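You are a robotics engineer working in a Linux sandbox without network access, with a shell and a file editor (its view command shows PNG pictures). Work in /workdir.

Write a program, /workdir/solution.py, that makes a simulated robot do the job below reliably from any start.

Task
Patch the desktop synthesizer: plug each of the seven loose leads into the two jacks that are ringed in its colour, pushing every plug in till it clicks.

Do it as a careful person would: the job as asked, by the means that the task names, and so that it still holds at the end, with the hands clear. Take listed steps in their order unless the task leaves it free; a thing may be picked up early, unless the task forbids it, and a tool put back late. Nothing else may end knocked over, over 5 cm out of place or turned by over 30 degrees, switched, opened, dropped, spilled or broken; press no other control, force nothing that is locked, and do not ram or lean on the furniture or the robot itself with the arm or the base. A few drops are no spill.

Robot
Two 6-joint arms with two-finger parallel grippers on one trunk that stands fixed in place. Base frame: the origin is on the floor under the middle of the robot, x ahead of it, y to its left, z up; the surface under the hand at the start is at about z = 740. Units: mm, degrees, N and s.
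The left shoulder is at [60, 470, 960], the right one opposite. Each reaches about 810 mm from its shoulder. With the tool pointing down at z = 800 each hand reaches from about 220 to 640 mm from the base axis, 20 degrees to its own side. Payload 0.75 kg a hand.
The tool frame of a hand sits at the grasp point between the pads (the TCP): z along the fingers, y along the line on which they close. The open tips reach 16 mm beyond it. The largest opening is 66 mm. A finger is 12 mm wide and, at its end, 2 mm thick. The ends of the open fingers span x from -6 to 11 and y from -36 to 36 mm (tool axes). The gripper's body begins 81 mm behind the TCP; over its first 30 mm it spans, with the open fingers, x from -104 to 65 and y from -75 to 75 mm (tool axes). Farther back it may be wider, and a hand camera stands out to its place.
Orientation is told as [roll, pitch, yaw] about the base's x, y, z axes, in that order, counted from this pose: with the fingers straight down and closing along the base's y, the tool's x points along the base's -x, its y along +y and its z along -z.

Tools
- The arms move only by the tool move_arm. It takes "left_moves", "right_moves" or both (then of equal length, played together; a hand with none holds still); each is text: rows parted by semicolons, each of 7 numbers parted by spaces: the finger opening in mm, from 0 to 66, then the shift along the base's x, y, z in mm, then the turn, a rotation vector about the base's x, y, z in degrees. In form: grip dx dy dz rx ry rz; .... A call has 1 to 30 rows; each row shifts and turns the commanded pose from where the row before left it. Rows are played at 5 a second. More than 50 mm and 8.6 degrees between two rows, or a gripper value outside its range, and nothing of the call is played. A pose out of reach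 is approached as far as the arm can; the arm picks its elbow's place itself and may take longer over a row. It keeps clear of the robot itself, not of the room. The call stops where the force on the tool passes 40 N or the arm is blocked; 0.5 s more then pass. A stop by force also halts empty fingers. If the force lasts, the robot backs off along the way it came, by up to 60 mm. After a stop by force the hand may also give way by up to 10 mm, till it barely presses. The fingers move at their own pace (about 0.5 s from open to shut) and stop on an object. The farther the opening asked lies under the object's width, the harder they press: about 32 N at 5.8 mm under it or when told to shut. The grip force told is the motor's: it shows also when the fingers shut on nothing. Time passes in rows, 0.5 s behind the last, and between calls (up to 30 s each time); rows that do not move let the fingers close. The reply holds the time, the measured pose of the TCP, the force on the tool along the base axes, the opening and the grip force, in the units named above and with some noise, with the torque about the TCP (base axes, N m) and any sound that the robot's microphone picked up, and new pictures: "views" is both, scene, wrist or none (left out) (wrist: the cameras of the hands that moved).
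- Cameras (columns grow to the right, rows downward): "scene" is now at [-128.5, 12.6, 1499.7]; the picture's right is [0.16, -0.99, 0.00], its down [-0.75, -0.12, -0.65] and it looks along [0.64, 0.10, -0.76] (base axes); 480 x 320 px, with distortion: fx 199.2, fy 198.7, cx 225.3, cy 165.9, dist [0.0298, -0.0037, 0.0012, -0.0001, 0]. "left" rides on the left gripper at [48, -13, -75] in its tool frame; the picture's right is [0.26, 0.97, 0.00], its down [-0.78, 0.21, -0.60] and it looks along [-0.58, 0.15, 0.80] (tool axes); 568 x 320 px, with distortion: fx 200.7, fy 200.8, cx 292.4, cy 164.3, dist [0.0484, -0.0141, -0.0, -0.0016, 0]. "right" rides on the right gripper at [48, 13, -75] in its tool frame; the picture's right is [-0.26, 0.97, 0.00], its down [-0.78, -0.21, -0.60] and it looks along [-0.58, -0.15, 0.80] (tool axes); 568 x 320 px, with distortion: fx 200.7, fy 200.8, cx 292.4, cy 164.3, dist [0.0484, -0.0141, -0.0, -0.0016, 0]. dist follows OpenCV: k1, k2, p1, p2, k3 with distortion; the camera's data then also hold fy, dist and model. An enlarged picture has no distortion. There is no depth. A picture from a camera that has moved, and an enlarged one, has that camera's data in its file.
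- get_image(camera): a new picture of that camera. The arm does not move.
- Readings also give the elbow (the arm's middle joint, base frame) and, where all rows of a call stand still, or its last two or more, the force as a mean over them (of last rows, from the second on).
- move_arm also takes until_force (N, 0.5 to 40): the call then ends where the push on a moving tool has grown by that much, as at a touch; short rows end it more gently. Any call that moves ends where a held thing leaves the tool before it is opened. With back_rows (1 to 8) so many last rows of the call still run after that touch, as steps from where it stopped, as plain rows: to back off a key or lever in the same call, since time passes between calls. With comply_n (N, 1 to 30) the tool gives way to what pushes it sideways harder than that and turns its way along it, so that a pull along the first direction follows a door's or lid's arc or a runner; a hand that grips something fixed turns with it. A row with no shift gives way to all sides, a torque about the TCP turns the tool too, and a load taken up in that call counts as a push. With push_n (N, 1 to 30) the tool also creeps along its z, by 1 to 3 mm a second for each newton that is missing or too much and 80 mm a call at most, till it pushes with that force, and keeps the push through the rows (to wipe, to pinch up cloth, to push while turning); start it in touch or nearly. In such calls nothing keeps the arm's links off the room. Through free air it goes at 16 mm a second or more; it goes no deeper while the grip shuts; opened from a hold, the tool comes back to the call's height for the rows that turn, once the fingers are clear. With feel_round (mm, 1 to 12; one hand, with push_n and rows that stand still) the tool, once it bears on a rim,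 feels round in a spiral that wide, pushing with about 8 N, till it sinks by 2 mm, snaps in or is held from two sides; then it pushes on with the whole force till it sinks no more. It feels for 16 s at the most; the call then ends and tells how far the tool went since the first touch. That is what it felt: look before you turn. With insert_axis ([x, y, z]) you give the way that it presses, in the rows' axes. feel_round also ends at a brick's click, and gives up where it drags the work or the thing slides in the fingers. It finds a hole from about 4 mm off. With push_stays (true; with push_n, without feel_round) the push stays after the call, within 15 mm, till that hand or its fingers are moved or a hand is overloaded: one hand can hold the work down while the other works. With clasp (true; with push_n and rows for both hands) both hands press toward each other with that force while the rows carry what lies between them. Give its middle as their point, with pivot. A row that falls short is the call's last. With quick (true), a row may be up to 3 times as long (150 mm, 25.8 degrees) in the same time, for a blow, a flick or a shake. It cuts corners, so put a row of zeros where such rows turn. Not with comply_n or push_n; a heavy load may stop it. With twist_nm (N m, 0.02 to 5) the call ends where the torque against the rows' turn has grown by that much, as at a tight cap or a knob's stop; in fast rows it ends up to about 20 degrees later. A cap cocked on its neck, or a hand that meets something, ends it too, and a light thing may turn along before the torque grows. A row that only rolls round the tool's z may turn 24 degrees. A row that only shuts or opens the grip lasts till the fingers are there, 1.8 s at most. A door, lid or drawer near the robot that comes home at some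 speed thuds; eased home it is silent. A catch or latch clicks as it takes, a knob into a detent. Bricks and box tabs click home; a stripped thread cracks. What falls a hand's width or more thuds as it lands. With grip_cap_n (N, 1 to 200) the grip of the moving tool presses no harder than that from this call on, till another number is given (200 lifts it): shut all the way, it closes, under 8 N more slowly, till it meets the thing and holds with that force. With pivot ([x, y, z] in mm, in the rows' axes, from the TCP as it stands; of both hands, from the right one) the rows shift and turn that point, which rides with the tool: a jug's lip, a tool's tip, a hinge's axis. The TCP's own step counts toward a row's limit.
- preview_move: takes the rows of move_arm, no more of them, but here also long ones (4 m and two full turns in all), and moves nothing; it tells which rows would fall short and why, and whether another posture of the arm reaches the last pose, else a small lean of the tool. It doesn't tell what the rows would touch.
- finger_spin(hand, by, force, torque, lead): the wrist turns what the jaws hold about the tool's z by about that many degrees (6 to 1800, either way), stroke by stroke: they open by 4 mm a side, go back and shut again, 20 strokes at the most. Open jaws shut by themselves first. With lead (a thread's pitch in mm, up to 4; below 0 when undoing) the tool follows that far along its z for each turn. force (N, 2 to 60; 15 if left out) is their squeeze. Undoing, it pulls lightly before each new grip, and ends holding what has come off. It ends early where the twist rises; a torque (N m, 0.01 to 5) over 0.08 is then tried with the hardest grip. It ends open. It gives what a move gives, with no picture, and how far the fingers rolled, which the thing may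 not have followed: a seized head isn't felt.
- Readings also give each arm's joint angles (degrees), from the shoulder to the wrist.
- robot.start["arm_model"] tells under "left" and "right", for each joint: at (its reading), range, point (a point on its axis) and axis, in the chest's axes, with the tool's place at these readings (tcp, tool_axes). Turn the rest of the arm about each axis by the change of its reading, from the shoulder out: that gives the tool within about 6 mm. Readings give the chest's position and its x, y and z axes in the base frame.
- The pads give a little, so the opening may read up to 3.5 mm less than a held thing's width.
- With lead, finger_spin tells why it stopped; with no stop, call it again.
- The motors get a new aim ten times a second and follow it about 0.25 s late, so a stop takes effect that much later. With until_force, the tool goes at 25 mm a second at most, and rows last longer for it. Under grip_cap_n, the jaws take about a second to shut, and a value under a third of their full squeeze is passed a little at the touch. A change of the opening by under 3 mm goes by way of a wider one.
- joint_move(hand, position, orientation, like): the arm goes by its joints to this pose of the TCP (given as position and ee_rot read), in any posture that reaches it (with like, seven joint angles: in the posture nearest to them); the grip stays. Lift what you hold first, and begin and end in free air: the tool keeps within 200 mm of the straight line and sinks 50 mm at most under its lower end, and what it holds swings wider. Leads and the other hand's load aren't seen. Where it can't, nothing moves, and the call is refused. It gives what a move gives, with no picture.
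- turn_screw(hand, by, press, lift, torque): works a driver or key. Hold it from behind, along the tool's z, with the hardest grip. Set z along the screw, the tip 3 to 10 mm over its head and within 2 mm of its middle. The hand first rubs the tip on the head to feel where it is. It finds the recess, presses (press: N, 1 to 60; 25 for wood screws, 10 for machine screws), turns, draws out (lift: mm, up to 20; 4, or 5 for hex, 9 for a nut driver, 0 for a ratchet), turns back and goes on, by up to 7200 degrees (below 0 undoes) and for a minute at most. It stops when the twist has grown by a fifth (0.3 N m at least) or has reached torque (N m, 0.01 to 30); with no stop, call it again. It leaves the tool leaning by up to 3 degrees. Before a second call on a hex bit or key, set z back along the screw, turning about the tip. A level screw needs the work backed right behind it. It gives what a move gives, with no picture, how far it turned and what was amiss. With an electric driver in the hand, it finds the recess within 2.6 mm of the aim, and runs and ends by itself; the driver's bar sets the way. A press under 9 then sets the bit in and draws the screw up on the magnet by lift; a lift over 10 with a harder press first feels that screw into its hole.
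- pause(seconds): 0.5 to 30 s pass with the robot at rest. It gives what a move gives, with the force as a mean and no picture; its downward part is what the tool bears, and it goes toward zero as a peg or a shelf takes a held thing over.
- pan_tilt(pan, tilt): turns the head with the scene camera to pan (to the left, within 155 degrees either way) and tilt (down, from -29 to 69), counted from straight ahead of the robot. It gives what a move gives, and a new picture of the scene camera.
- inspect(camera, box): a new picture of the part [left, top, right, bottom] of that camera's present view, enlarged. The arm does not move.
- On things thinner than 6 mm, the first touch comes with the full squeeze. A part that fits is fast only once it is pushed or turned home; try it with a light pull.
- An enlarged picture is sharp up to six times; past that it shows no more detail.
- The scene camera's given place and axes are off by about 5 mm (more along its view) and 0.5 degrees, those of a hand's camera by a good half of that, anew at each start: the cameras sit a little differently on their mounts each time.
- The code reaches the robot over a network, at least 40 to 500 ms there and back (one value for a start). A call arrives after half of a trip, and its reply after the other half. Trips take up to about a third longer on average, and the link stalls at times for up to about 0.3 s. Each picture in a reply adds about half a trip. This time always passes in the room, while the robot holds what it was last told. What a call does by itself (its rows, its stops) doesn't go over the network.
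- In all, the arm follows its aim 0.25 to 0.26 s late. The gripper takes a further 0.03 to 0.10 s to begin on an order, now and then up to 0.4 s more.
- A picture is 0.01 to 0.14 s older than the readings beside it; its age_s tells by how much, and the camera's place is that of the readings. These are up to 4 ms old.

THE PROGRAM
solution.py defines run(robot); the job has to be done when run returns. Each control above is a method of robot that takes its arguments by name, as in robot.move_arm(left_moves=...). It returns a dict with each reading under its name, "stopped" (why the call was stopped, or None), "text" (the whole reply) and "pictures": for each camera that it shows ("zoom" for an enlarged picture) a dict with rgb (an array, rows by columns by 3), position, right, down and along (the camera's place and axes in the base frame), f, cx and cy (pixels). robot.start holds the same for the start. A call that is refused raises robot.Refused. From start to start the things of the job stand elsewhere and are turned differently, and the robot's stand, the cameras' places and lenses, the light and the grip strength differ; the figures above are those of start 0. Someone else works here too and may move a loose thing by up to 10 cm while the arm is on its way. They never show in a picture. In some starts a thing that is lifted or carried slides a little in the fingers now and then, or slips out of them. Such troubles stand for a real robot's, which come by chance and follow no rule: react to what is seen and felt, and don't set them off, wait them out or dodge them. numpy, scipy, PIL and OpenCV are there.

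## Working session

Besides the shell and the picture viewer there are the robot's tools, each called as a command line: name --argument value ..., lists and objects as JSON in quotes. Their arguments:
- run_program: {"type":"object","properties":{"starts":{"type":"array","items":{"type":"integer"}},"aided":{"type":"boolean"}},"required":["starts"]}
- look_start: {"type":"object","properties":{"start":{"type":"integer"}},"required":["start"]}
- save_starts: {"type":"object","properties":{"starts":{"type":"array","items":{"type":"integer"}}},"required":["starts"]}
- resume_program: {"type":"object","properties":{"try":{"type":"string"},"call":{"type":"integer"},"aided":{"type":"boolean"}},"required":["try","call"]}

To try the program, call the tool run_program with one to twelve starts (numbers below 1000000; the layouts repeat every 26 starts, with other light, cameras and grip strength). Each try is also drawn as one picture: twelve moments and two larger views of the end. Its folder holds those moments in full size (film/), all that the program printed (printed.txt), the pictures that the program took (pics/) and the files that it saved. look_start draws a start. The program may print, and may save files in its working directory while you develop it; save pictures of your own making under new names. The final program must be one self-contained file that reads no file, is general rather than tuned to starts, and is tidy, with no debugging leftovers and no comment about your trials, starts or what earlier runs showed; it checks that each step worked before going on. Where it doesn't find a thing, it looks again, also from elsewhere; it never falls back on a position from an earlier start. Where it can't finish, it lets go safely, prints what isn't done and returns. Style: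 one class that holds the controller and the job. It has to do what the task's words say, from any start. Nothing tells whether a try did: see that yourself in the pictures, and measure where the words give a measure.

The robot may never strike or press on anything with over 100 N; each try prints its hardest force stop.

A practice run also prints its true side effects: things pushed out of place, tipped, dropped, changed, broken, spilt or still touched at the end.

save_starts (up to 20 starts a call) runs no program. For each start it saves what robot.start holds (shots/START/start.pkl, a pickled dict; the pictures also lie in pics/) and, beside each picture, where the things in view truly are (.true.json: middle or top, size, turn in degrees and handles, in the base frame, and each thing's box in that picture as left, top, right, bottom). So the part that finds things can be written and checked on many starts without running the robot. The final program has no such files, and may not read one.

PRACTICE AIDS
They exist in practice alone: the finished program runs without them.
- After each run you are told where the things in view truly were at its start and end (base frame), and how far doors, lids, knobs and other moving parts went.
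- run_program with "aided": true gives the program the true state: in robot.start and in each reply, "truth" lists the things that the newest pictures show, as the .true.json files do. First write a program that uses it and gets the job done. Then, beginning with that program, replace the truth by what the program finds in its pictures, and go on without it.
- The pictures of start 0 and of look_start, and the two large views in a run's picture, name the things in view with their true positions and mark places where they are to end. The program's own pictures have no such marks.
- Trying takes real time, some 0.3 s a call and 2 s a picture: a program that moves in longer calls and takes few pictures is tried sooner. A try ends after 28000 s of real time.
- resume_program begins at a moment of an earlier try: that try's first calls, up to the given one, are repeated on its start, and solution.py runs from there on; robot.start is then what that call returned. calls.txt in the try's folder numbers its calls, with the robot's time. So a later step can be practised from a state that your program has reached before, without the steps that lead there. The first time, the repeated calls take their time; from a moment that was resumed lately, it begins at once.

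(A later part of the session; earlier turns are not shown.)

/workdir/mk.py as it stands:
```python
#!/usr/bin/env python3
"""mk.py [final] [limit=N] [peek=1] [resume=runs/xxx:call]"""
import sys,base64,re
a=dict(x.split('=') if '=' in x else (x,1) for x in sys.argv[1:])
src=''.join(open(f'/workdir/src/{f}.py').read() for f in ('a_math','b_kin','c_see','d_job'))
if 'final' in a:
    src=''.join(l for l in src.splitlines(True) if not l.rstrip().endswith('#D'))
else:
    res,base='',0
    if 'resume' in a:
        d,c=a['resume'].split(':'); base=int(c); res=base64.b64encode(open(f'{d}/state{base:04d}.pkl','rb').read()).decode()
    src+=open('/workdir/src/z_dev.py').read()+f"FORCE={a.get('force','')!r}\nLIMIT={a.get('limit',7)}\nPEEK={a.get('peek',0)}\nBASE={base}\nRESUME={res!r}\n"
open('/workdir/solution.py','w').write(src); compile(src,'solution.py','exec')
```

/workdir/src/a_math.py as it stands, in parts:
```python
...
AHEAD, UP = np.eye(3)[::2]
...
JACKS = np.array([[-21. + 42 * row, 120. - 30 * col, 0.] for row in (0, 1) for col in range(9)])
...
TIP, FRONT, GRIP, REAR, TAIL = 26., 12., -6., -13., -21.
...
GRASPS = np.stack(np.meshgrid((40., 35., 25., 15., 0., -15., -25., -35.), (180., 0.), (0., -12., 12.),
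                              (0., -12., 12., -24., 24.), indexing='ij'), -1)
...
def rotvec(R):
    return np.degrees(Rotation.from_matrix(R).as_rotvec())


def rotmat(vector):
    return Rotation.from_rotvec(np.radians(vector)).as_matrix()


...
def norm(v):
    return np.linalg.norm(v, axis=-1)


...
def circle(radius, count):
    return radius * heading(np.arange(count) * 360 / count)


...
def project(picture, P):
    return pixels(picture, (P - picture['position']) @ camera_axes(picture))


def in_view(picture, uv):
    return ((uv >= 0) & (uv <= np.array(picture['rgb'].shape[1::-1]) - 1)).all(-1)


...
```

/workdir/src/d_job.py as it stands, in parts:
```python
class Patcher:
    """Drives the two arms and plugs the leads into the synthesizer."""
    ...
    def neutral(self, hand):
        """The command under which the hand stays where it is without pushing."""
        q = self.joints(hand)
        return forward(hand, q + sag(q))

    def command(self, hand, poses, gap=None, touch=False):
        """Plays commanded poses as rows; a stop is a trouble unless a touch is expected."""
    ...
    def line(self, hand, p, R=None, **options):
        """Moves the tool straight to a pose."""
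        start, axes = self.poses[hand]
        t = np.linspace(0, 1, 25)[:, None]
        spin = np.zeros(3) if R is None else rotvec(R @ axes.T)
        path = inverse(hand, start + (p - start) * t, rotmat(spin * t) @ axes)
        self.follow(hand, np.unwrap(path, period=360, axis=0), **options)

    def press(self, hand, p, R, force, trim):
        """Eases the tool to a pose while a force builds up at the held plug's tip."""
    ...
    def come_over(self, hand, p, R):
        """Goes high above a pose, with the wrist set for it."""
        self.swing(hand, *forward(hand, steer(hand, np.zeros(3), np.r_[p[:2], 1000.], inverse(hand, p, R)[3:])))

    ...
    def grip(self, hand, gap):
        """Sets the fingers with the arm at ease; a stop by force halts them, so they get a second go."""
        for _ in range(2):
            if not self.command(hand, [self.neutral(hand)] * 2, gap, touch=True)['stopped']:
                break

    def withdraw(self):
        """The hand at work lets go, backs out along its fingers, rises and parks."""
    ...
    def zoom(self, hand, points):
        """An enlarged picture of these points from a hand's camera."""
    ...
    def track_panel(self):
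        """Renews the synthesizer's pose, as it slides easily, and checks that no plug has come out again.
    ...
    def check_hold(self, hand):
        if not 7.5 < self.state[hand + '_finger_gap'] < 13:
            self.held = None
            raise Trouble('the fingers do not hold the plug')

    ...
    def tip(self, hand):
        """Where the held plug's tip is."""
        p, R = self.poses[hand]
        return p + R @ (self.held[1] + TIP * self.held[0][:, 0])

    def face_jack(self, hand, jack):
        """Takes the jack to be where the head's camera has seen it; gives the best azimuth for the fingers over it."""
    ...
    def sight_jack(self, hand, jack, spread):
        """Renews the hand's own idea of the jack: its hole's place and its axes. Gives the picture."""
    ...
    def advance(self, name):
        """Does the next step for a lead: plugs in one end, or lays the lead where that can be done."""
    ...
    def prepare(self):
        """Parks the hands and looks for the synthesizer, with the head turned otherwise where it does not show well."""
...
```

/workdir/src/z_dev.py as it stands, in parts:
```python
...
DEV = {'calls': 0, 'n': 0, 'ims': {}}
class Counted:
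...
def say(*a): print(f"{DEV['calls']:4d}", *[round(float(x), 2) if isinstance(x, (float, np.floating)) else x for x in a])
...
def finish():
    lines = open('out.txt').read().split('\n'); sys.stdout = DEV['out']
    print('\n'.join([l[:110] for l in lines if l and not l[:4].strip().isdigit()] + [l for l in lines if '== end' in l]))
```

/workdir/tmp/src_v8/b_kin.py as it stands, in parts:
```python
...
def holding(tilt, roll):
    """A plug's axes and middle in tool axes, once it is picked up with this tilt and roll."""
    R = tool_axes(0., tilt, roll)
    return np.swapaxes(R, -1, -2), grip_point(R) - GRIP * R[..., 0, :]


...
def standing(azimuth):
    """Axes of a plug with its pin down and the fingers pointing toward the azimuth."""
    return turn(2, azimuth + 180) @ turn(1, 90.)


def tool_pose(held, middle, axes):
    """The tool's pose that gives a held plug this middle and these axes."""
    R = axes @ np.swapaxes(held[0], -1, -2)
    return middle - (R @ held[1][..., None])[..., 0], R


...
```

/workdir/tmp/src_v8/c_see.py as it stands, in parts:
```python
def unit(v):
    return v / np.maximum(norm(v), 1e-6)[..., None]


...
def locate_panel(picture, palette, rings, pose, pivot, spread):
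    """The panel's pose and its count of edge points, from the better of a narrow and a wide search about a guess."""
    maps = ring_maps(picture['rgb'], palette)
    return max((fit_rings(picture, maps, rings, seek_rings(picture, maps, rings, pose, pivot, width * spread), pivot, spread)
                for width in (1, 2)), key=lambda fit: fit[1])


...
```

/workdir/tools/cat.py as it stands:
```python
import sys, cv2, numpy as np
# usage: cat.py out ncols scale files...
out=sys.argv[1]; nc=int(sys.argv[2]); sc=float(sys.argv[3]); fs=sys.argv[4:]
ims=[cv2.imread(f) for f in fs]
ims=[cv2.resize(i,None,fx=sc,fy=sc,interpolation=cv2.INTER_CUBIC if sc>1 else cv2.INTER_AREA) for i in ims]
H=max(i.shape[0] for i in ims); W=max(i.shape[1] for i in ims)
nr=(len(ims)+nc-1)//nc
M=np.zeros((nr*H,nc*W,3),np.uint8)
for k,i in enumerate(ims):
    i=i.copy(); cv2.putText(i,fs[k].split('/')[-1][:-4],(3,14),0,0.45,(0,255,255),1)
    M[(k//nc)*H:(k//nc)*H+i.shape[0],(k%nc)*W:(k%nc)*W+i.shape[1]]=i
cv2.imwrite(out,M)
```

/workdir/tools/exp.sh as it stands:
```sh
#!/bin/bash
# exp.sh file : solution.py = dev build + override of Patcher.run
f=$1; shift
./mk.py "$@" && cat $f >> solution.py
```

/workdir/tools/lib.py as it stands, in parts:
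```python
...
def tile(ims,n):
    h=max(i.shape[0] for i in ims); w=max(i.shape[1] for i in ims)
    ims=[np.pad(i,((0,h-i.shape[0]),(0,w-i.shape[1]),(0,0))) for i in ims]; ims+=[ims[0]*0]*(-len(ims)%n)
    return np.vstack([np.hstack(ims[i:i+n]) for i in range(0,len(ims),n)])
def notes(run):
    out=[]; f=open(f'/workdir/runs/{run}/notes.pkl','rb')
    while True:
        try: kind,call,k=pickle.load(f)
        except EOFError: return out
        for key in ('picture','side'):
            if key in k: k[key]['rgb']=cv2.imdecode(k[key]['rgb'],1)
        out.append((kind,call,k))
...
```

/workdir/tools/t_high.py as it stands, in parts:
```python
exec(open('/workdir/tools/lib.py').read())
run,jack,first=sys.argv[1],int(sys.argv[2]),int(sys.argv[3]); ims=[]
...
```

View /workdir/tmp/a.png

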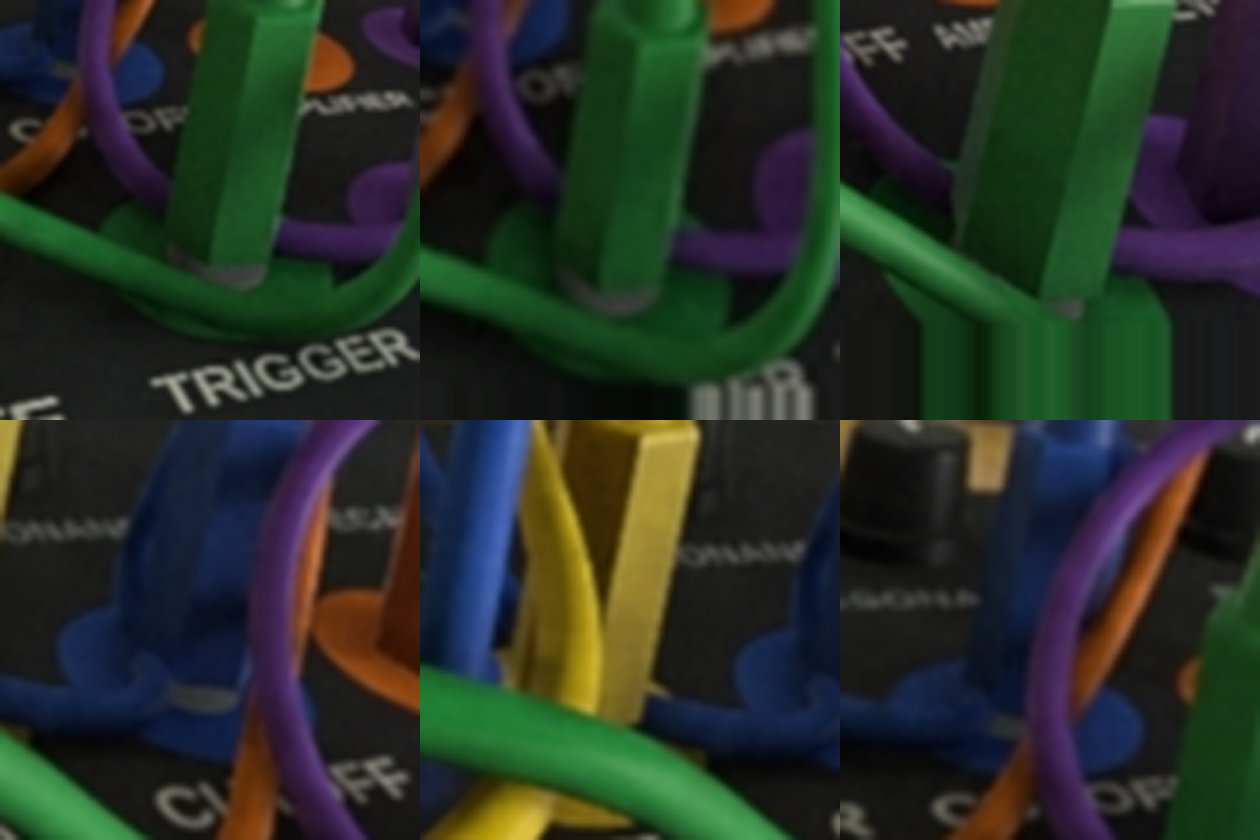

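```bash
cd /workdir; for r in 037_start148 037_start149 037_start150 038_start149; do echo $r; grep -n "PLAN\|heard snap" runs/$r/out.txt | awk '{ if ($3=="PLAN") {for(i=1;i<=NF;i++) if($i=="jack") j=$(i+1)} else printf "%s:%s ", j, $2 }'; echo; done; cat tools/lib.py
```

```text
037_start148
14:60 3:101 12:151 12:215 15:299 6:350 16:382 10:426 13:476 17:518 8:558 0:638 11:670 5:727 1:759 
037_start149
14:68 3:105 12:135 15:173 16:228 6:276 10:306 13:366 17:408 8:446 5:501 5:597 1:638 0:693 0:780 11:844 
037_start150
14:47 3:89 12:137 15:208 16:256 6:289 10:322 13:376 17:445 17:508 8:549 11:612 0:644 1:693 5:725 
038_start149
14:70 3:108 12:138 15:175 16:242 6:280 10:310 13:369 
import sys,pickle,glob,time,json
for f in ('a_math','b_kin','c_see'): exec(open(f'/workdir/src/{f}.py').read())
np.set_printoptions(precision=2,suppress=True,linewidth=200)
def load(path):
    path=path.replace('.png','').replace('.json','')
    c=json.load(open(path+'.json')); c={k:(np.array(v) if isinstance(v,list) else v) for k,v in c.items()}
    c['rgb']=cv2.imread(path+'.png')[:,:,::-1].copy(); return c
def pose_of(r,h): return np.array(r[h+'_position'],float), Rotation.from_euler('xyz',r[h+'_ee_rot'],degrees=True).as_matrix()@TOOL_DOWN
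def tile(ims,n):
    h=max(i.shape[0] for i in ims); w=max(i.shape[1] for i in ims)
    ims=[np.pad(i,((0,h-i.shape[0]),(0,w-i.shape[1]),(0,0))) for i in ims]; ims+=[ims[0]*0]*(-len(ims)%n)
    return np.vstack([np.hstack(ims[i:i+n]) for i in range(0,len(ims),n)])
def notes(run):
    out=[]; f=open(f'/workdir/runs/{run}/notes.pkl','rb')
    while True:
        try: kind,call,k=pickle.load(f)
        except EOFError: return out
        for key in ('picture','side'):
            if key in k: k[key]['rgb']=cv2.imdecode(k[key]['rgb'],1)
        out.append((kind,call,k))
def zooms(run):
    calls=[int(l.split()[0]) for l in open(f'/workdir/runs/{run}/calls.txt') if l.strip().endswith('inspect')]
    return dict(zip(calls,sorted(glob.glob(f'/workdir/runs/{run}/pics/*_zoom.png'),key=lambda f:int(f.split('/')[-1].split('_')[0]))))
```

```bash
cd /workdir; cat > tools/t_high2.py <<'EOF'
exec(open('/workdir/tools/lib.py').read())
rows=[]
for a in sys.argv[1:]:
    run,jack,snap=a.split(':'); jack,snap=int(jack),int(snap); ims=[]
    N=[n for n in notes(run) if n[0]=='panel']
    before=[n for n in N if n[1]<snap][-2:]; after=[n for n in N if n[1]>snap]
    for kind,call,k in before+after:
        pic=k['picture']; pivot=k['panel'][1]+JACKS[k['jack']]@k['panel'][0].T
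        if call>snap and norm(JACKS[k['jack']]-JACKS[jack])>100: continue
        pose,c=locate_panel(pic,k['palette'],k['rings'],k['panel'],pivot,np.repeat(k['spread'],3))
        P=pose[1]+JACKS[jack]@pose[0].T; uv=project(pic,P+5*pose[0][:,2])
        if not in_view(pic,uv): continue
        s=int(20*pic['f']/norm(P-pic['position']))
        im=cv2.resize(cv2.getRectSubPix(pic['rgb'][:,:,::-1].copy(),(2*s,2*s),tuple(uv)),(220,220),interpolation=cv2.INTER_CUBIC)[::-1,::-1].copy()
        cv2.putText(im,f'{run[-3:]} j{jack} {call}',(3,14),0,0.5,(0,255,255)); ims.append(im)
        if len(ims)==6: break
    rows+=ims+[ims[0]*0]*(6-len(ims))
cv2.imwrite('/workdir/tmp/a.png',tile(rows,6))
EOF
python3 tools/t_high2.py 037_start148:6:350 037_start149:13:366 037_start149:17:408 037_start150:6:289 038_start149:15:175
```

```text
(no output)
```

View /workdir/tmp/a.png

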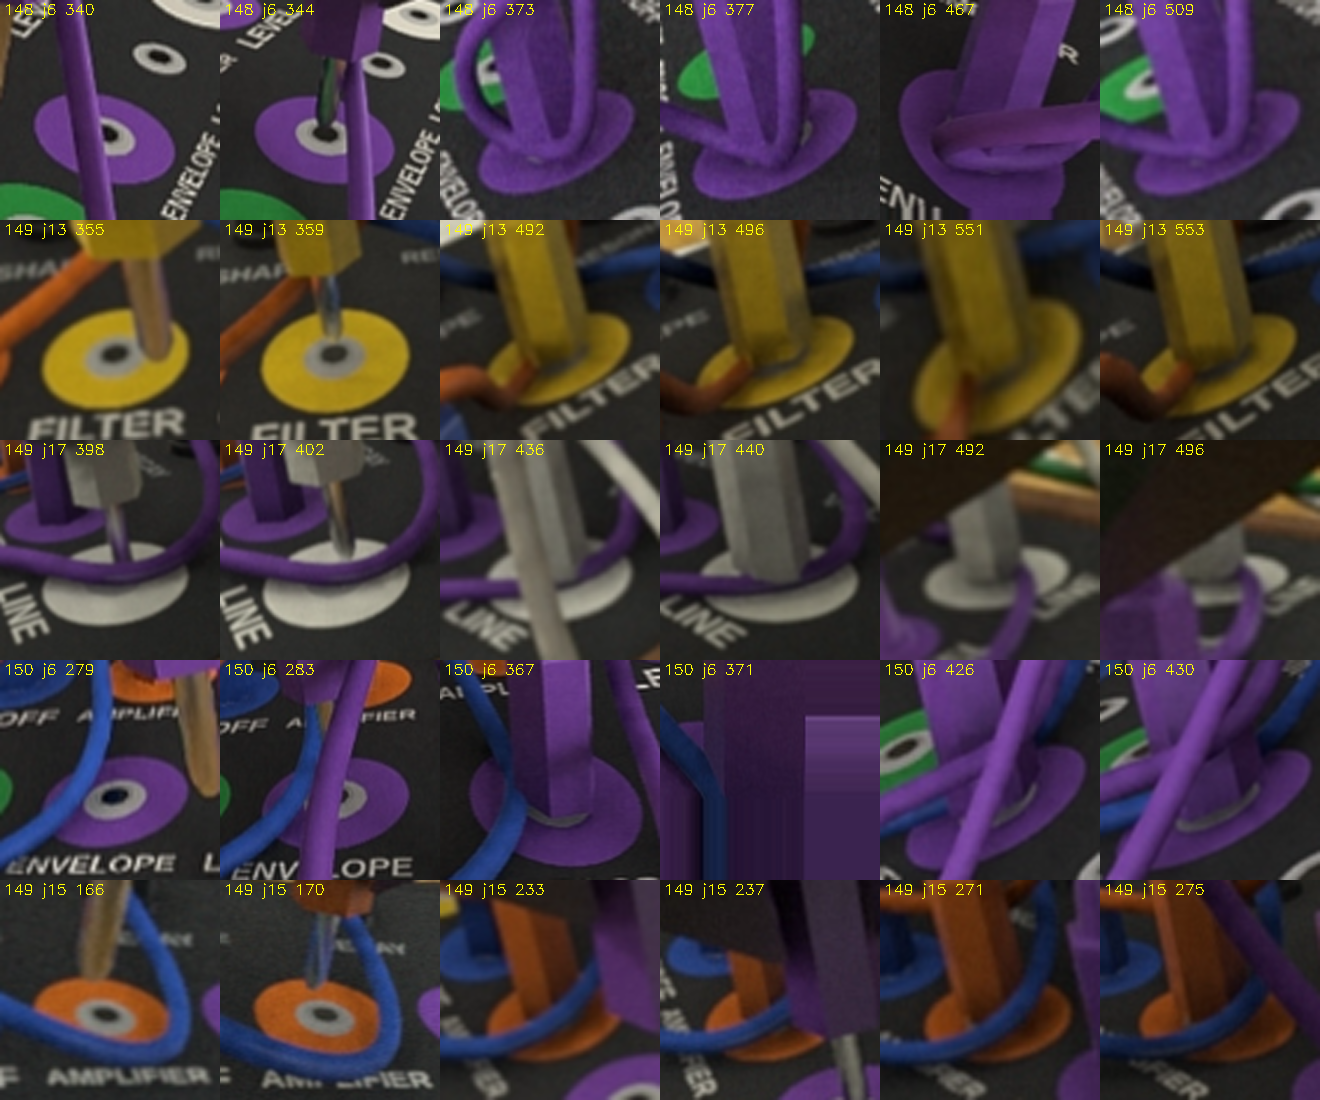

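```bash
cd /workdir; cat > exp/e36.py <<'EOF'

def truth(reply, only):
    return [(t['centre'], t.get('foot_top_z'), t.get('tilt'), t.get('yaw')) for t in reply.get('truth') or [] if 'plug' in str(t.get('name')) and norm(np.array(t['centre'][:2]) - only[:2]) < 22]

class Exp(Patcher):
    def regrip(self, hand, jack):
        def around(distance):
            p, R = tool_pose(self.held, self.hole + FRONT * UP, self.socket[0] @ standing(azimuth))
            return p + distance * unit(UP - R[:, 2]), R
        self.busy, self.held, self.facets = hand, holding(*GRASPS[0, 0, 0, 0, :2]), None
        azimuth = self.face_jack(hand, jack)
        self.come_over(hand, *around(110))
        for distance, spread in ((75, (12., 3.)), (35, (3., 1.))):
            self.line(hand, *around(distance), gap=18., speed=25., tolerance=14.)
            self.sight_jack(hand, jack, spread)
        self.line(hand, *around(0), speed=12., tolerance=10.)
        self.grip(hand, 0.)
        self.check_hold(hand)

    def cure(self, hand, jack, steps):
        (p, R), pivot = self.poses[hand], self.tip(hand)
        say('  before', truth(self.state, self.jack(jack)))
        y = unit(R[:, 1] * [1, 1, 0]); x = np.cross(y, UP)
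        for force, a, b, c in steps:
            rock = rotmat(x * a + y * b + UP * c)
            r = self.press(hand, pivot + rock @ (p - pivot), rock @ R, -force * UP, 0.)
            say('   cure', force, a, b, c, self.tip(hand) - pivot, rotvec(self.poses[hand][1] @ R.T), self.state[hand + '_ft_force'], truth(r, self.jack(jack)))
        self.command(hand, [self.neutral(hand)], touch=True)
        self.grip(hand, 17.)
        say('  after', truth(self.state, self.jack(jack)))
        self.shot(hand, jack)

    def shot(self, hand, jack):
        pic = self.zoom(hand, self.hole + circle(20, 8))
        cv2.imwrite(f'c{DEV["calls"]:04d}.jpg', pic['rgb'][::-1, ::-1, ::-1])

    def plug_in(self, hand, name, jack):
        Patcher.plug_in(self, hand, name, jack)
        self.cure(hand, jack, STEPS[0])

    def run(self):
        self.prepare()
        self.track_panel()
        self.advance('green')
        for jack, steps in zip((13,), STEPS[1:]):
            hand = 'left'
            say('== regrip', jack, hand)
            try:
                self.regrip(hand, jack)
                self.cure(hand, jack, steps)
            except Trouble as t:
                say('trouble', t)
            self.withdraw()

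CYCLE = [(0, 0, 0, 0), (22, 0, 0, 0)] * 4 + [(0, 0, 0, 0)]
TWIST = [(0, 0, 0, 0), (14, 0, 0, 0), (14, 0, 0, 15), (14, 0, 0, -15), (14, 0, 0, 15), (14, 0, 0, -15), (14, 0, 0, 0), (0, 0, 0, 0)]
WOBBLE = [(0, 0, 0, 0), (14, 0, 0, 0)] + [(14, 5, 0, 0), (14, 0, 5, 0), (14, -5, 0, 0), (14, 0, -5, 0)] * 2 + [(14, 0, 0, 0), (0, 0, 0, 0)]
STEPS = CYCLE + TWIST + WOBBLE, TWIST + WOBBLE + CYCLE

def run(robot):
    robot = Counted(robot)
    Exp(robot).run()
    finish()
EOF
tools/exp.sh exp/e36.py resume=runs/037_start151:583
```

```text
(no output)
```

resume_program --try "037_start151" --call 583 --aided true

```text
start 151: the program ran to its end; ended at 990 s after 110 calls; force stops 0; side effects: none; picture: runs/040_start151/film.png
truly, at the start (base frame, mm): red bay lead middle [484.0, -495.0, 744.0]; red jack plug middle [394.0, -488.0, 745.0], turned 126.0 degrees; red jack plug middle [406.0, -450.0, 745.0], turned 139.0 degrees; yellow bay lead middle [444.0, 185.0, 749.0]; yellow jack plug middle [526.0, 224.0, 745.0], turned -24.0 degrees; yellow jack plug middle [534.0, 185.0, 745.0], turned -20.0 degrees; green bay lead middle [425.0, -297.0, 750.0]; green jack plug middle [336.0, -310.0, 745.0], turned 142.0 degrees; green jack plug middle [340.0, -270.0, 745.0], turned 144.0 degrees; blue bay lead middle [333.0, -48.0, 744.0]; blue jack plug middle [321.0, 41.0, 745.0], turned 47.0 degrees; blue jack plug middle [360.0, 38.0, 745.0], turned 61.0 degrees; purple bay lead middle [363.0, 205.0, 743.0]; purple jack plug middle [451.0, 221.0, 745.0], turned -25.0 degrees; purple jack plug middle [450.0, 193.0, 745.0], turned -7.0 degrees; orange bay lead middle [454.0, 270.0, 744.0]
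truly, at the end (base frame, mm): red bay lead middle [400.0, -50.0, 772.0]; yellow bay lead middle [448.0, -18.0, 807.0]; yellow jack plug middle [464.0, -63.0, 792.0], turned -123.0 degrees; green bay lead middle [416.0, -54.0, 809.0]; blue bay lead middle [466.0, -67.0, 800.0]; blue jack plug middle [465.0, -93.0, 794.0], turned 41.0 degrees; blue jack plug middle [420.0, -35.0, 792.0], turned 77.0 degrees; purple bay lead middle [446.0, -124.0, 810.0]; purple jack plug middle [469.0, -153.0, 792.0], turned 74.0 degrees; purple jack plug middle [425.0, -125.0, 792.0], turned -61.0 degrees; orange bay lead middle [450.0, -66.0, 803.0]; orange jack plug middle [462.0, -33.0, 792.0], turned -74.0 degrees; orange jack plug middle [467.0, -123.0, 792.0], turned 169.0 degrees; white bay lead middle [443.0, -193.0, 806.0]; white jack plug middle [428.0, -185.0, 792.0], turned 114.0 degrees; white jack plug middle [470.0, -183.0, 792.0], turned 28.0 degrees
truly, parts that move: earbud case lid turns from 0 (shut) to 105 (open) degrees: -0 at the start, -0 to -0 on the way, -0 at the end; desktop shape knob turns from 0 (shut) to 270 (open) degrees: 90 at the start, 90 to 90 on the way, 90 at the end; desktop tune knob turns from 0 (shut) to 270 (open) degrees: 50 at the start, 50 to 50 on the way, 50 at the end; desktop resonance knob turns from 0 (shut) to 270 (open) degrees: 130 at the start, 130 to 130 on the way, 130 at the end
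```

```bash
cd /workdir; grep -v "miss\|TRUE" runs/040_start151/out.txt | cut -c1-220
```

```text
 590   track [0.1 0.  0. ] [ 0.1 -0.  -0.1] 239
 590   EMPTY [8]
 594   track [-0.  0.  0.] [ 0.1  0.  -0. ] 236
 594   EMPTY []
 594   seen green [(1.0, array([ 318., -164.,  745.]), -120)]
 594  PLAN 2.96 left (318,-164)@-120 [ 40. 180.   0.  24.] jack 5 | pick 1.9 trail 0.0 seat [1.  1.2]
 598    spot [ 308.2 -173.8  748.5] -120.58 pitch 10.67 agree 0.95 mount [ 2.4 -1.4 -1.8]
 601    spot [ 306.4 -172.5  747.8] -120.87 pitch 9.82 agree 0.9 mount [ 2.4 -1.4 -1.8]
 601    exact [-2.8  0.4  4.1] pitch 0.25 count 82
 601    offset [-10.3  -7.2   7.2]
 603    gap 10.8
 604    held [ 2.5 -0.3 -1.1] pitch 0.99 count 68 needed 36 angle 49.03 slip 2.07 
 606    panel left [-9.2 -1.5  0.7] [-1.9 -0.1 -2.9] count 274
 606    tip [-43.6  42.4  38.1] slant 4.5
 606    azimuth -40.0 oblique 21.03 glide [-0.8  0.5  1. ]
 610    panel left [-0.2 -0.8  1.4] [-1.9 -0.3 -2.9] count 234
 610    tip [-7.8  6.2  7.1] slant 0.31
 610    held [-0.2  0.3  0.5] pitch -3.9 count 53 needed 66 angle 52.91 slip 0.43 
 614    push 7 0 [-0.   0.8 -7.6] [1.4, -4.5, 5.5]
 615    push 11 0 [ -0.6   0.6 -11.7] [0.3, -1.9, 12.9]
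 616    heard snap move_arm
 616    push 15 0 [ -1.4   0.1 -13.5] [-3.9, 5.2, 21.4]
 617    push 21 0 [ -2.    0.1 -15.9] [-2.5, -0.8, 24.5]
 618   before [([423.0, -94.0, 792.0], [768.0, 816.0], 5, -5.0)]
 619    cure 0 0 0 0 [ 0.1 -0.2 -0. ] [ 0.2 -0.1 -0.4] [-0.1, -1.8, 3.7] [([423.0, -94.0, 792.0], [768.0, 816.0], 5, -5.0)]
 620    cure 22 0 0 0 [-1.5 -0.8 -0.9] [-0.9  1.4  0.7] [3.4, -7.5, 19.7] [([423.0, -94.0, 792.0], [768.0, 816.0], 6, -4.0)]
 621    cure 0 0 0 0 [-0.3 -0.1 -0.5] [ 0.1  0.1 -0.1] [-2.0, 2.5, 3.6] [([423.0, -94.0, 792.0], [768.0, 816.0], 5, -5.0)]
 622    cure 22 0 0 0 [-1.4 -1.1 -1.1] [-1.1  1.5  1. ] [6.2, -12.0, 19.5] [([423.0, -94.0, 792.0], [768.0, 816.0], 6, -4.0)]
 623    cure 0 0 0 0 [-0.2 -0.2 -0.5] [ 0.1  0.1 -0.3] [-1.2, 2.1, 4.9] [([423.0, -94.0, 792.0], [768.0, 816.0], 4, -6.0)]
 624    cure 22 0 0 0 [-1.5 -0.8 -1.1] [-0.8  1.5  0.7] [2.2, -2.9, 21.7] [([423.0, -94.0, 792.0], [768.0, 816.0], 6, -4.0)]
 625    cure 0 0 0 0 [-0.2 -0.2 -0.7] [-0.  -0.2 -0.4] [1.0, -4.8, 3.5] [([423.0, -94.0, 792.0], [768.0, 816.0], 4, -6.0)]
 626    cure 22 0 0 0 [-1.5 -0.9 -1.1] [-0.9  1.4  0.8] [4.8, -7.5, 18.5] [([423.0, -94.0, 792.0], [768.0, 816.0], 5, -4.0)]
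 627    cure 0 0 0 0 [-0.5 -0.  -0.5] [-0.1  0.4  0. ] [-0.5, 0.4, 2.4] [([423.0, -94.0, 792.0], [768.0, 816.0], 4, -5.0)]
 628    cure 0 0 0 0 [-0.5 -0.  -0.5] [-0.1  0.4  0. ] [0.0, 1.6, 2.6] [([423.0, -94.0, 792.0], [768.0, 816.0], 4, -5.0)]
 629    cure 14 0 0 0 [-1.  -0.6 -0.8] [-0.5  0.8  0.3] [2.4, -7.0, 12.1] [([423.0, -94.0, 792.0], [768.0, 816.0], 5, -5.0)]
 630    cure 14 0 0 15 [-2.3 -1.2 -2.4] [-0.9  2.1 15.1] [4.2, -2.8, 14.3] [([423.0, -93.0, 793.0], [768.0, 817.0], 8, 6.0)]
 631    cure 14 0 0 -15 [ 5.2 -0.4  3. ] [ -0.3  -0.1 -14.6] [4.9, -11.2, 13.2] [([422.0, -95.0, 793.0], [769.0, 817.0], 4, -16.0)]
 632    cure 14 0 0 15 [-3.1 -0.9 -3. ] [-1.   2.2 15.2] [5.0, -3.4, 13.5] [([423.0, -93.0, 793.0], [769.0, 817.0], 8, 5.0)]
 633    cure 14 0 0 -15 [4.5 1.7 2.6] [  0.3  -0.1 -14.6] [0.3, -6.8, 17.7] [([422.0, -95.0, 793.0], [769.0, 817.0], 3, -18.0)]
 634    cure 14 0 0 0 [-2.2  1.  -1.5] [-0.5  1.3  0.3] [-1.3, 1.0, 15.9] [([423.0, -93.0, 793.0], [769.0, 817.0], 7, -7.0)]
 635    cure 0 0 0 0 [-1.1  1.2 -1.2] [ 0.3 -0.1 -0.3] [-1.6, 1.4, 4.8] [([423.0, -94.0, 793.0], [769.0, 817.0], 4, -8.0)]
 636    cure 0 0 0 0 [-1.   1.2 -1.2] [ 0.3  0.  -0.3] [-1.7, 0.8, 3.0] [([423.0, -94.0, 793.0], [769.0, 817.0], 4, -8.0)]
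 637    cure 14 0 0 0 [-1.9  0.8 -1.7] [-0.1  0.8  0.2] [-0.6, 0.4, 15.1] [([423.0, -94.0, 793.0], [769.0, 817.0], 5, -7.0)]
 638    cure 14 5 0 0 [-1.2  1.7 -2.4] [ 2.5 -0.9  1.3] [-0.6, 2.4, 15.8] [([423.0, -94.0, 793.0], [769.0, 817.0], 4, -6.0)]
 639    cure 14 0 5 0 [-2.   1.6 -0.5] [2.8 4.7 0.6] [-3.4, 6.7, 17.6] [([423.0, -94.0, 793.0], [769.0, 817.0], 4, -6.0)]
 640    cure 14 -5 0 0 [-3.3 -0.6 -0.7] [-3.4  3.2  0.3] [0.1, -4.4, 16.7] [([423.0, -93.0, 794.0], [770.0, 818.0], 6, -6.0)]
 641    cure 14 0 -5 0 [-3.   0.7 -4.1] [-3.4 -2.4  0.6] [0.0, -3.2, 15.1] [([422.0, -93.0, 794.0], [770.0, 818.0], 6, -7.0)]
 642    cure 14 5 0 0 [-1.9  2.1 -2.5] [ 2.9 -1.6  1.2] [0.1, 2.9, 15.2] [([422.0, -94.0, 794.0], [770.0, 818.0], 4, -6.0)]
 643    cure 14 0 5 0 [-2.1  2.1 -0.3] [3.  4.7 0.7] [-4.2, 7.0, 19.0] [([423.0, -94.0, 793.0], [769.0, 817.0], 3, -6.0)]
 644    cure 14 -5 0 0 [-3.4 -0.8 -0.8] [-3.5  3.3 -0.2] [0.0, -2.3, 17.4] [([423.0, -94.0, 794.0], [770.0, 818.0], 5, -7.0)]
 645    cure 14 0 -5 0 [-3.1  0.5 -4.3] [-3.6 -2.4  0.6] [0.9, -2.7, 14.9] [([422.0, -94.0, 794.0], [770.0, 818.0], 5, -7.0)]
 646    cure 14 0 0 0 [-3.1  1.2 -1.6] [0.  0.8 0.2] [-0.9, 4.2, 15.5] [([423.0, -94.0, 794.0], [770.0, 818.0], 4, -7.0)]
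 647    cure 0 0 0 0 [-1.9  1.4 -1.2] [ 0.3  0.  -0.2] [-3.1, 3.1, 3.4] [([423.0, -95.0, 794.0], [770.0, 818.0], 2, -7.0)]
 649   after [([423.0, -95.0, 794.0], [770.0, 818.0], 1, -7.0)]
 652 == regrip 13 left
 655    panel left [-6.9  0.4 -0.9] [-1.8 -0.1 -3.1] count 115
 655    tip [-19.8  16.   55.3] slant 1.7
 657    panel left [-1.7 -1.7  0.1] [-1.6 -0.2 -2.9] count 182
 657    tip [-11.2  10.2  17.3] slant 0.14
 659   before [([465.0, -64.0, 795.0], [771.0, 818.0], 5, -119.0)]
 660    cure 0 0 0 0 [ 0.1  0.2 -0. ] [ 0.   0.1 -0.1] [-8.3, 4.9, 5.2] [([465.0, -64.0, 794.0], [770.0, 818.0], 5, -120.0)]
 661    cure 14 0 0 0 [-1.6  0.7 -2.1] [-0.7  1.3  1.2] [-2.8, 2.8, 17.5] [([464.0, -62.0, 793.0], [769.0, 817.0], 4, -121.0)]
 662    cure 14 0 0 15 [-3.9  0.9 -5.2] [-0.9  2.6 15.6] [0.3, 2.1, 16.1] [([463.0, -62.0, 792.0], [768.0, 816.0], 5, -112.0)]
 663    cure 14 0 0 -15 [-3.7  1.  -7. ] [  0.2   0.9 -13.9] [-1.9, -3.7, 10.0] [([462.0, -63.0, 792.0], [768.0, 816.0], 5, -120.0)]
 664    cure 14 0 0 15 [ -6.7   1.6 -12.4] [-0.6  3.4 15.4] [4.4, -2.1, 13.6] [([464.0, -61.0, 792.0], [768.0, 816.0], 6, -114.0)]
 665    cure 14 0 0 -15 [-4.9  2.1 -9.5] [  0.3   1.3 -13.9] [-1.8, -6.8, 9.4] [([462.0, -64.0, 792.0], [768.0, 816.0], 4, -131.0)]
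 666    cure 14 0 0 0 [ -6.6   3.1 -11.9] [-0.2  2.2  0.3] [-0.2, -0.1, 12.4] [([463.0, -62.0, 792.0], [768.0, 815.0], 3, -124.0)]
 667    cure 0 0 0 0 [ -6.2   3.4 -12.6] [0.9 1.  0. ] [-0.3, -1.3, -1.8] [([464.0, -63.0, 792.0], [768.0, 815.0], 1, -123.0)]
 668    cure 0 0 0 0 [ -6.1   3.5 -12.6] [ 1.   0.8 -0.1] [-1.2, -1.7, 0.9] [([464.0, -63.0, 792.0], [768.0, 815.0], 1, -123.0)]
 669    cure 14 0 0 0 [ -6.8   2.8 -13.1] [0.2 1.8 0.7] [0.2, -0.1, 12.0] [([464.0, -62.0, 792.0], [768.0, 815.0], 2, -123.0)]
 670    cure 14 5 0 0 [ -6.2   4.1 -13.2] [3.3 0.1 1.5] [-0.4, 2.0, 12.6] [([463.0, -63.0, 792.0], [768.0, 815.0], 1, -123.0)]
 671    cure 14 0 5 0 [ -7.6   3.6 -11.2] [2.8 5.8 0.8] [-1.8, 3.5, 12.8] [([463.0, -63.0, 792.0], [768.0, 815.0], 1, -123.0)]
 672    cure 14 -5 0 0 [ -8.7   1.6 -12.1] [-3.3  4.1  0.5] [-2.9, -1.1, 12.7] [([463.0, -62.0, 792.0], [768.0, 816.0], 4, -122.0)]
 673    cure 14 0 -5 0 [ -7.9   3.6 -15.4] [-2.8 -1.4  0.8] [1.7, -3.5, 10.0] [([463.0, -62.0, 793.0], [769.0, 817.0], 4, -123.0)]
 674    cure 14 5 0 0 [ -7.1   4.3 -13.1] [ 3.6 -0.1  1.4] [-2.3, 2.3, 12.1] [([463.0, -63.0, 792.0], [768.0, 816.0], 2, -122.0)]
 675    cure 14 0 5 0 [ -7.7   3.7 -11.5] [3.3 5.8 1. ] [-5.9, 6.8, 16.1] [([463.0, -63.0, 791.0], [768.0, 815.0], 0, -123.0)]
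 676    cure 14 -5 0 0 [ -8.7   1.8 -12.4] [-3.   4.   0.3] [-1.9, -2.8, 13.7] [([463.0, -62.0, 792.0], [769.0, 816.0], 3, -123.0)]
 677    cure 14 0 -5 0 [ -7.9   3.5 -15.4] [-2.7 -1.5  0.7] [0.0, -3.1, 11.0] [([463.0, -62.0, 793.0], [769.0, 817.0], 4, -123.0)]
 678    cure 14 0 0 0 [ -8.3   3.3 -13.2] [0.5 1.8 0.6] [-0.7, 1.1, 12.2] [([463.0, -63.0, 792.0], [768.0, 816.0], 2, -123.0)]
 679    cure 0 0 0 0 [ -7.3   3.7 -12.6] [ 1.3  0.9 -0.2] [-3.5, 4.7, 1.0] [([463.0, -63.0, 792.0], [768.0, 816.0], 1, -123.0)]
 680    cure 0 0 0 0 [ -7.2   3.7 -12.6] [ 1.3  0.9 -0.3] [-4.9, 4.1, 1.4] [([463.0, -63.0, 792.0], [768.0, 816.0], 1, -123.0)]
 681    cure 22 0 0 0 [ -8.3   2.9 -13.2] [0.1 2.5 0.8] [1.4, -3.0, 17.3] [([463.0, -63.0, 792.0], [768.0, 816.0], 1, -122.0)]
 682    cure 0 0 0 0 [ -7.3   3.8 -12.7] [ 1.   1.  -0.1] [-2.6, 1.6, -0.3] [([463.0, -63.0, 792.0], [768.0, 816.0], 1, -123.0)]
 683    cure 22 0 0 0 [ -8.3   2.9 -13.2] [-0.1  2.5  0.6] [2.6, -4.8, 15.2] [([463.0, -62.0, 792.0], [768.0, 816.0], 2, -122.0)]
 684    cure 0 0 0 0 [ -7.    3.7 -12.8] [ 1.   1.  -0.1] [-2.4, 1.9, 1.1] [([464.0, -63.0, 792.0], [768.0, 816.0], 0, -123.0)]
 685    cure 22 0 0 0 [ -8.    2.7 -13.4] [-0.1  2.4  0.8] [-0.2, 0.0, 18.5] [([464.0, -63.0, 792.0], [768.0, 816.0], 2, -122.0)]
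 686    cure 0 0 0 0 [ -6.9   3.7 -12.9] [ 1.1  0.9 -0.1] [-2.7, 1.6, 1.9] [([464.0, -63.0, 792.0], [768.0, 816.0], 1, -123.0)]
 687    cure 22 0 0 0 [ -7.9   2.7 -13.3] [-0.2  2.3  1. ] [2.6, -5.2, 18.2] [([464.0, -63.0, 792.0], [768.0, 816.0], 2, -122.0)]
 688    cure 0 0 0 0 [ -7.    4.  -12.7] [ 1.5  0.9 -0.5] [-2.6, 1.0, -2.2] [([464.0, -63.0, 792.0], [768.0, 815.0], 0, -123.0)]
 690   after [([464.0, -63.0, 792.0], [768.0, 816.0], 1, -123.0)]
```

```bash
cd /workdir; ls runs/038_start148/m*.jpg; grep -n "EDGE\|PLAN\|MATE\|LAID\|lead:" runs/038_start148/out.txt | cut -c1-170; python3 tools/cat.py tmp/a.png 3 1.6 runs/038_start148/m0*.jpg
```

```text
runs/038_start148/m0043.jpg
runs/038_start148/m0131.jpg
runs/038_start148/m0140.jpg
runs/038_start148/m0149.jpg
runs/038_start148/m0257.jpg
13:  24  PLAN 2.14 right (352,-15)@80 [ 35. 180.   0.  12.] jack 14 via (325,144)@93 [ 35. 180.   0.   0.] HANG | pick 0.3 travel 0.1 lay 0.0 turn 0.0 bare 0.0 move 1.0 p
24:  36    MATE [24. 62.  0.] 0.62
27:  38    LAID [ 341.1 -129.9  747.8] -87.17
32:  43    EDGE 272.0 4.16 272.86
63:  71  PLAN 2.52 right (311,-153)@-150 [ 15. 180.   0.   0.] jack 3 via (355,-155)@-87 [ 15. 180.   0.   0.]  | pick 0.2 travel 0.1 lay 0.0 turn 0.1 bare 0.0 move 0.5 p
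109: 112  PLAN 2.18 left (430,424)@0 [ 35. 180.  12.   0.] jack 12 via (321,-82)@-94 [ 35. 180.   0.   0.] HANG | pick 0.3 travel 0.9 lay 0.0 turn 0.0 bare 0.0 move 0.8 p
120: 125    MATE [  8. -11.   0.] 0.67
123: 127    LAID [337.2 190.6 742.1] 85.89
127: 131    EDGE 272.0 21.82 762.38
130: 134    MATE [17. 48.  0.] 0.64
133: 136    LAID [337.2 190.6 742.1] 85.89
137: 140    EDGE 272.0 30.93 761.73
140: 143    MATE [19. 46.  0.] 0.63
143: 145    LAID [337.2 190.6 742.1] 85.89
147: 149    EDGE 272.0 59.99 523.49
176: 177  PLAN 3.32 left (388,191)@100 [  0. 180.   0.   0.] jack 15 via (340,144)@93 [  0. 180.   0.   0.]  | pick 1.1 travel 0.0 lay 0.0 turn 0.0 bare 0.0 move 0.4 pass
195:orange lead: the fingers do not hold the plug
201: 205  PLAN 1.08 right (351,163)@70 [ 40. 180.   0. -24.] jack 15 | pick 0.8 trail 0.0 seat [0.2 0.3]
233: 238  PLAN 3.2 left (518,263)@10 [ 40. 180.   0.   0.] jack 6 via (310,-157)@-94 [ 40. 180.   0.   0.] HANG | pick 0.0 travel 0.9 lay 0.1 turn 0.1 bare 0.1 move 1.1 p
244: 251    MATE [-8. -4.  0.] 0.72
247: 253    LAID [326.2 113.6 742.7] 85.89
251: 257    EDGE 272.0 0.0 571.76
281: 285  PLAN 1.63 right (311,97)@140 [  0. 180. -12.   0.] jack 16 via (330,44)@93 [  0. 180.   0.   0.]  | pick 0.4 travel 0.1 lay 0.0 turn 0.0 bare 0.0 move 0.4 pass 
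299:purple lead: the fingers do not hold the plug
305: 312  PLAN 1.94 right (342,74)@90 [ 35. 180.   0. -12.] jack 16 | pick 1.7 trail 0.0 seat [0.2 0.3]
343: 347  PLAN 0.69 left (545,348)@0 [ 40. 180.   0.  12.] jack 10 | pick 0.3 trail 0.2 seat [0.2 0.3]
380: 387  PLAN 3.58 left (547,275)@60 [ 15. 180.   0. -12.] jack 13 via (455,250)@48 [ 15. 180.   0.   0.]  | pick 0.5 travel 0.0 lay 0.0 turn 0.2 bare 0.0 move 0.6 pass 
```

View /workdir/tmp/a.png

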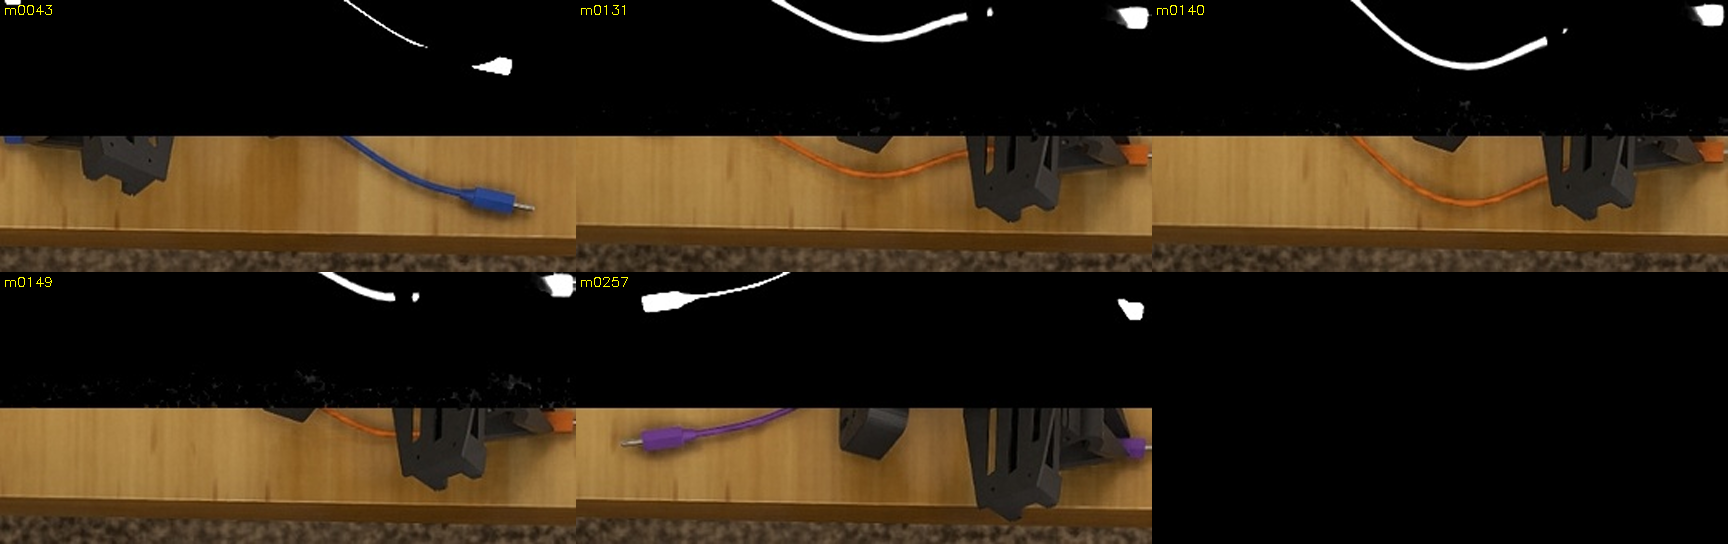

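```bash
cd /workdir; sed -n 176,201p runs/038_start148/out.txt | cut -c1-200; sed -n 281,305p runs/038_start148/out.txt | cut -c1-200; ls runs/038_start148/v018* runs/038_start148/v019* runs/038_start148/v029* runs/038_start148/v030*
```

```text
 177  PLAN 3.32 left (388,191)@100 [  0. 180.   0.   0.] jack 15 via (340,144)@93 [  0. 180.   0.   0.]  | pick 1.1 travel 0.0 lay 0.0 turn 0.0 bare 0.0 move 0.4 pass 1.8 seat 1.2
 179     miss [ 0.4 -1.3 -0.2] [-38.9  25.1 104.7   0.2  50.4  41.2] [-6.2, 6.5, -0.3]
 181    spot [380.1 199.  754.3] 92.0 pitch -16.58 agree 0.8 mount [3.9 0.6 0.1]
 182     miss [-0.1  0.7 -1.1] [-40.5  29.3 104.5   0.2  46.3  39.6] [-5.7, 5.9, 2.7]
 184    spot [380.7 199.  754.4] 93.84 pitch -17.3 agree 0.83 mount [3.9 0.6 0.2]
 184    exact [-6.1 -2.4 -8.6] pitch -9.84 count 83
 184    offset [-4.7  4.6 -0.8]
 185     miss [-1.1  1.4  1.5] [-41.3  35.3 100.6   0.2  44.5  38.8] [-9.3, 10.5, 10.8]
 186    gap 10.4
 187     miss [-1.5  0.2 -0.4] [-49.6  31.9  98.4  -0.2  50.   37.5] [-5.1, 6.6, 2.9]
 188     miss [-0.1  0.5 -0.1] [-49.5  35.2  98.6  -0.1  46.4  37.6] [0.5, -2.5, 3.2]
 189     miss [-1.4  0.2 -1.5] [-49.6  36.   98.6  -0.2  45.7  37.6] [1.2, 0.4, 2.6]
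 190     miss [-1.2  0.3  1.6] [-49.6  36.2  98.7  -0.1  45.3  37.5] [-0.2, 0.5, 9.6]
 191     miss [-1.1  0.1  6.6] [-49.6  36.2  98.7  -0.1  45.3  37.5] [-9.4, 9.2, 16.2]
 193     miss [ 0.8 -5.1  3.5] [-58.4  59.4  59.9  18.2  95.4  25.2] [-5.2, 6.6, 6.7]
 194    spot [345.6 159.7 756.1] 95.37 pitch 15.43 agree 0.98 mount [3.9 0.6 0.2]
 194    exact [ 2.6 -1.  -4.2] pitch -2.48 count 80
 195     miss [-3.1 -7.9  0.9] [-57.8  57.8  63.6  18.9  93.7  25.3] [5.4, -13.4, -2.0]
 196    gap 0.6
orange lead: the fingers do not hold the plug
 198     miss [-0.3 -3.1 -5.1] [-59.2  27.1  70.5  19.   93.5  25.1] [0.3, 0.6, -5.0]
 199 == orange t=267.7 real=848 seated=[3, 12, 14]
 205   track [0. 0. 0.] [ 0. -0.  0.] 559
 205   EMPTY []
 205   seen orange [(0.98, array([351., 163., 745.]), 70), (0.37, array([ 523., -156.,  745.]), 0), (0.35, array([409., 152., 745.]), -170)]
 205  PLAN 1.08 right (351,163)@70 [ 40. 180.   0. -24.] jack 15 | pick 0.8 trail 0.0 seat [0.2 0.3]
 285  PLAN 1.63 right (311,97)@140 [  0. 180. -12.   0.] jack 16 via (330,44)@93 [  0. 180.   0.   0.]  | pick 0.4 travel 0.1 lay 0.0 turn 0.0 bare 0.0 move 0.4 pass 1.7 seat 0.2
 287     miss [ 0.4  0.2 -0. ] [ 69.5  57.7  44.2  -4.3  66.8 110.5] [-6.2, -13.9, 2.2]
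 289    spot [311.5  93.5 748. ] 137.92 pitch -15.69 agree 0.84 mount [-0.1  1.1  0.4]
 290     miss [0.9 0.1 0.1] [ 67.2  59.2  47.7  -3.9  61.9 108.5] [-0.3, 2.6, 3.2]
 292    spot [309.6  94.7 749.1] 137.85 pitch -19.73 agree 0.86 mount [-0.1  1.1  0.4]
 292    exact [-3.  -0.4 -5. ] pitch 13.76 count 75
 292    offset [ 0.  -3.1 -1.8]
 293     miss [-1.1  0.2  1.8] [ 66.3  60.7  49.8  -3.8  58.  107.8] [-2.2, -2.4, 6.0]
 294    gap 10.4
 295     miss [ 0.8  0.5 -0.4] [ 61.9  56.8  50.7   0.   72.6 149. ] [-7.9, -12.7, 1.7]
 296     miss [-0.9 -2.8 -3. ] [ 61.9  59.1  51.8   0.1  69.8 149. ] [-2.3, -4.4, 2.9]
 297     miss [0.8 0.2 1. ] [ 61.9  59.5  51.1   0.   69.4 149.1] [-5.4, -10.5, 2.1]
 298     miss [1.8 0.8 3.5] [ 61.9  59.5  51.7  -0.2  68.2 149.4] [3.4, 2.7, 6.1]
 300     miss [-0.3 -0.9 -3.7] [53.2 46.4 90.9 68.2 26.2 81.7] [2.6, 3.0, 1.3]
 301    spot [323.8  56.1 743.3] 97.4 pitch 19.75 agree 0.96 mount [-0.1  1.1  0.4]
 301    exact [ 2.2  0.7 -3.6] pitch 4.12 count 77
 302     miss [10.3 -4.2  2.1] [53.8 47.9 88.1 67.1 25.5 84.2] [-3.5, -9.2, 5.3]
 303    gap 4.6
purple lead: the fingers do not hold the plug
 305     miss [ 0.3 -2.1 -4. ] [ 52.6  16.9 101.1  68.   25.   83.8] [4.5, 5.9, -2.9]
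 306 == purple t=410.3 real=1232 seated=[3, 6, 12, 14, 15]
 312   track [0. 0. 0.] [ 0. -0.  0.] 487
 312   EMPTY []
 312   seen purple [(0.95, array([342.,  74., 745.]), 90)]
 312  PLAN 1.94 right (342,74)@90 [ 35. 180.   0. -12.] jack 16 | pick 1.7 trail 0.0 seat [0.2 0.3]
runs/038_start148/v0181.jpg
runs/038_start148/v0184.jpg
runs/038_start148/v0194.jpg
runs/038_start148/v0292.jpg
runs/038_start148/v0301.jpg
```

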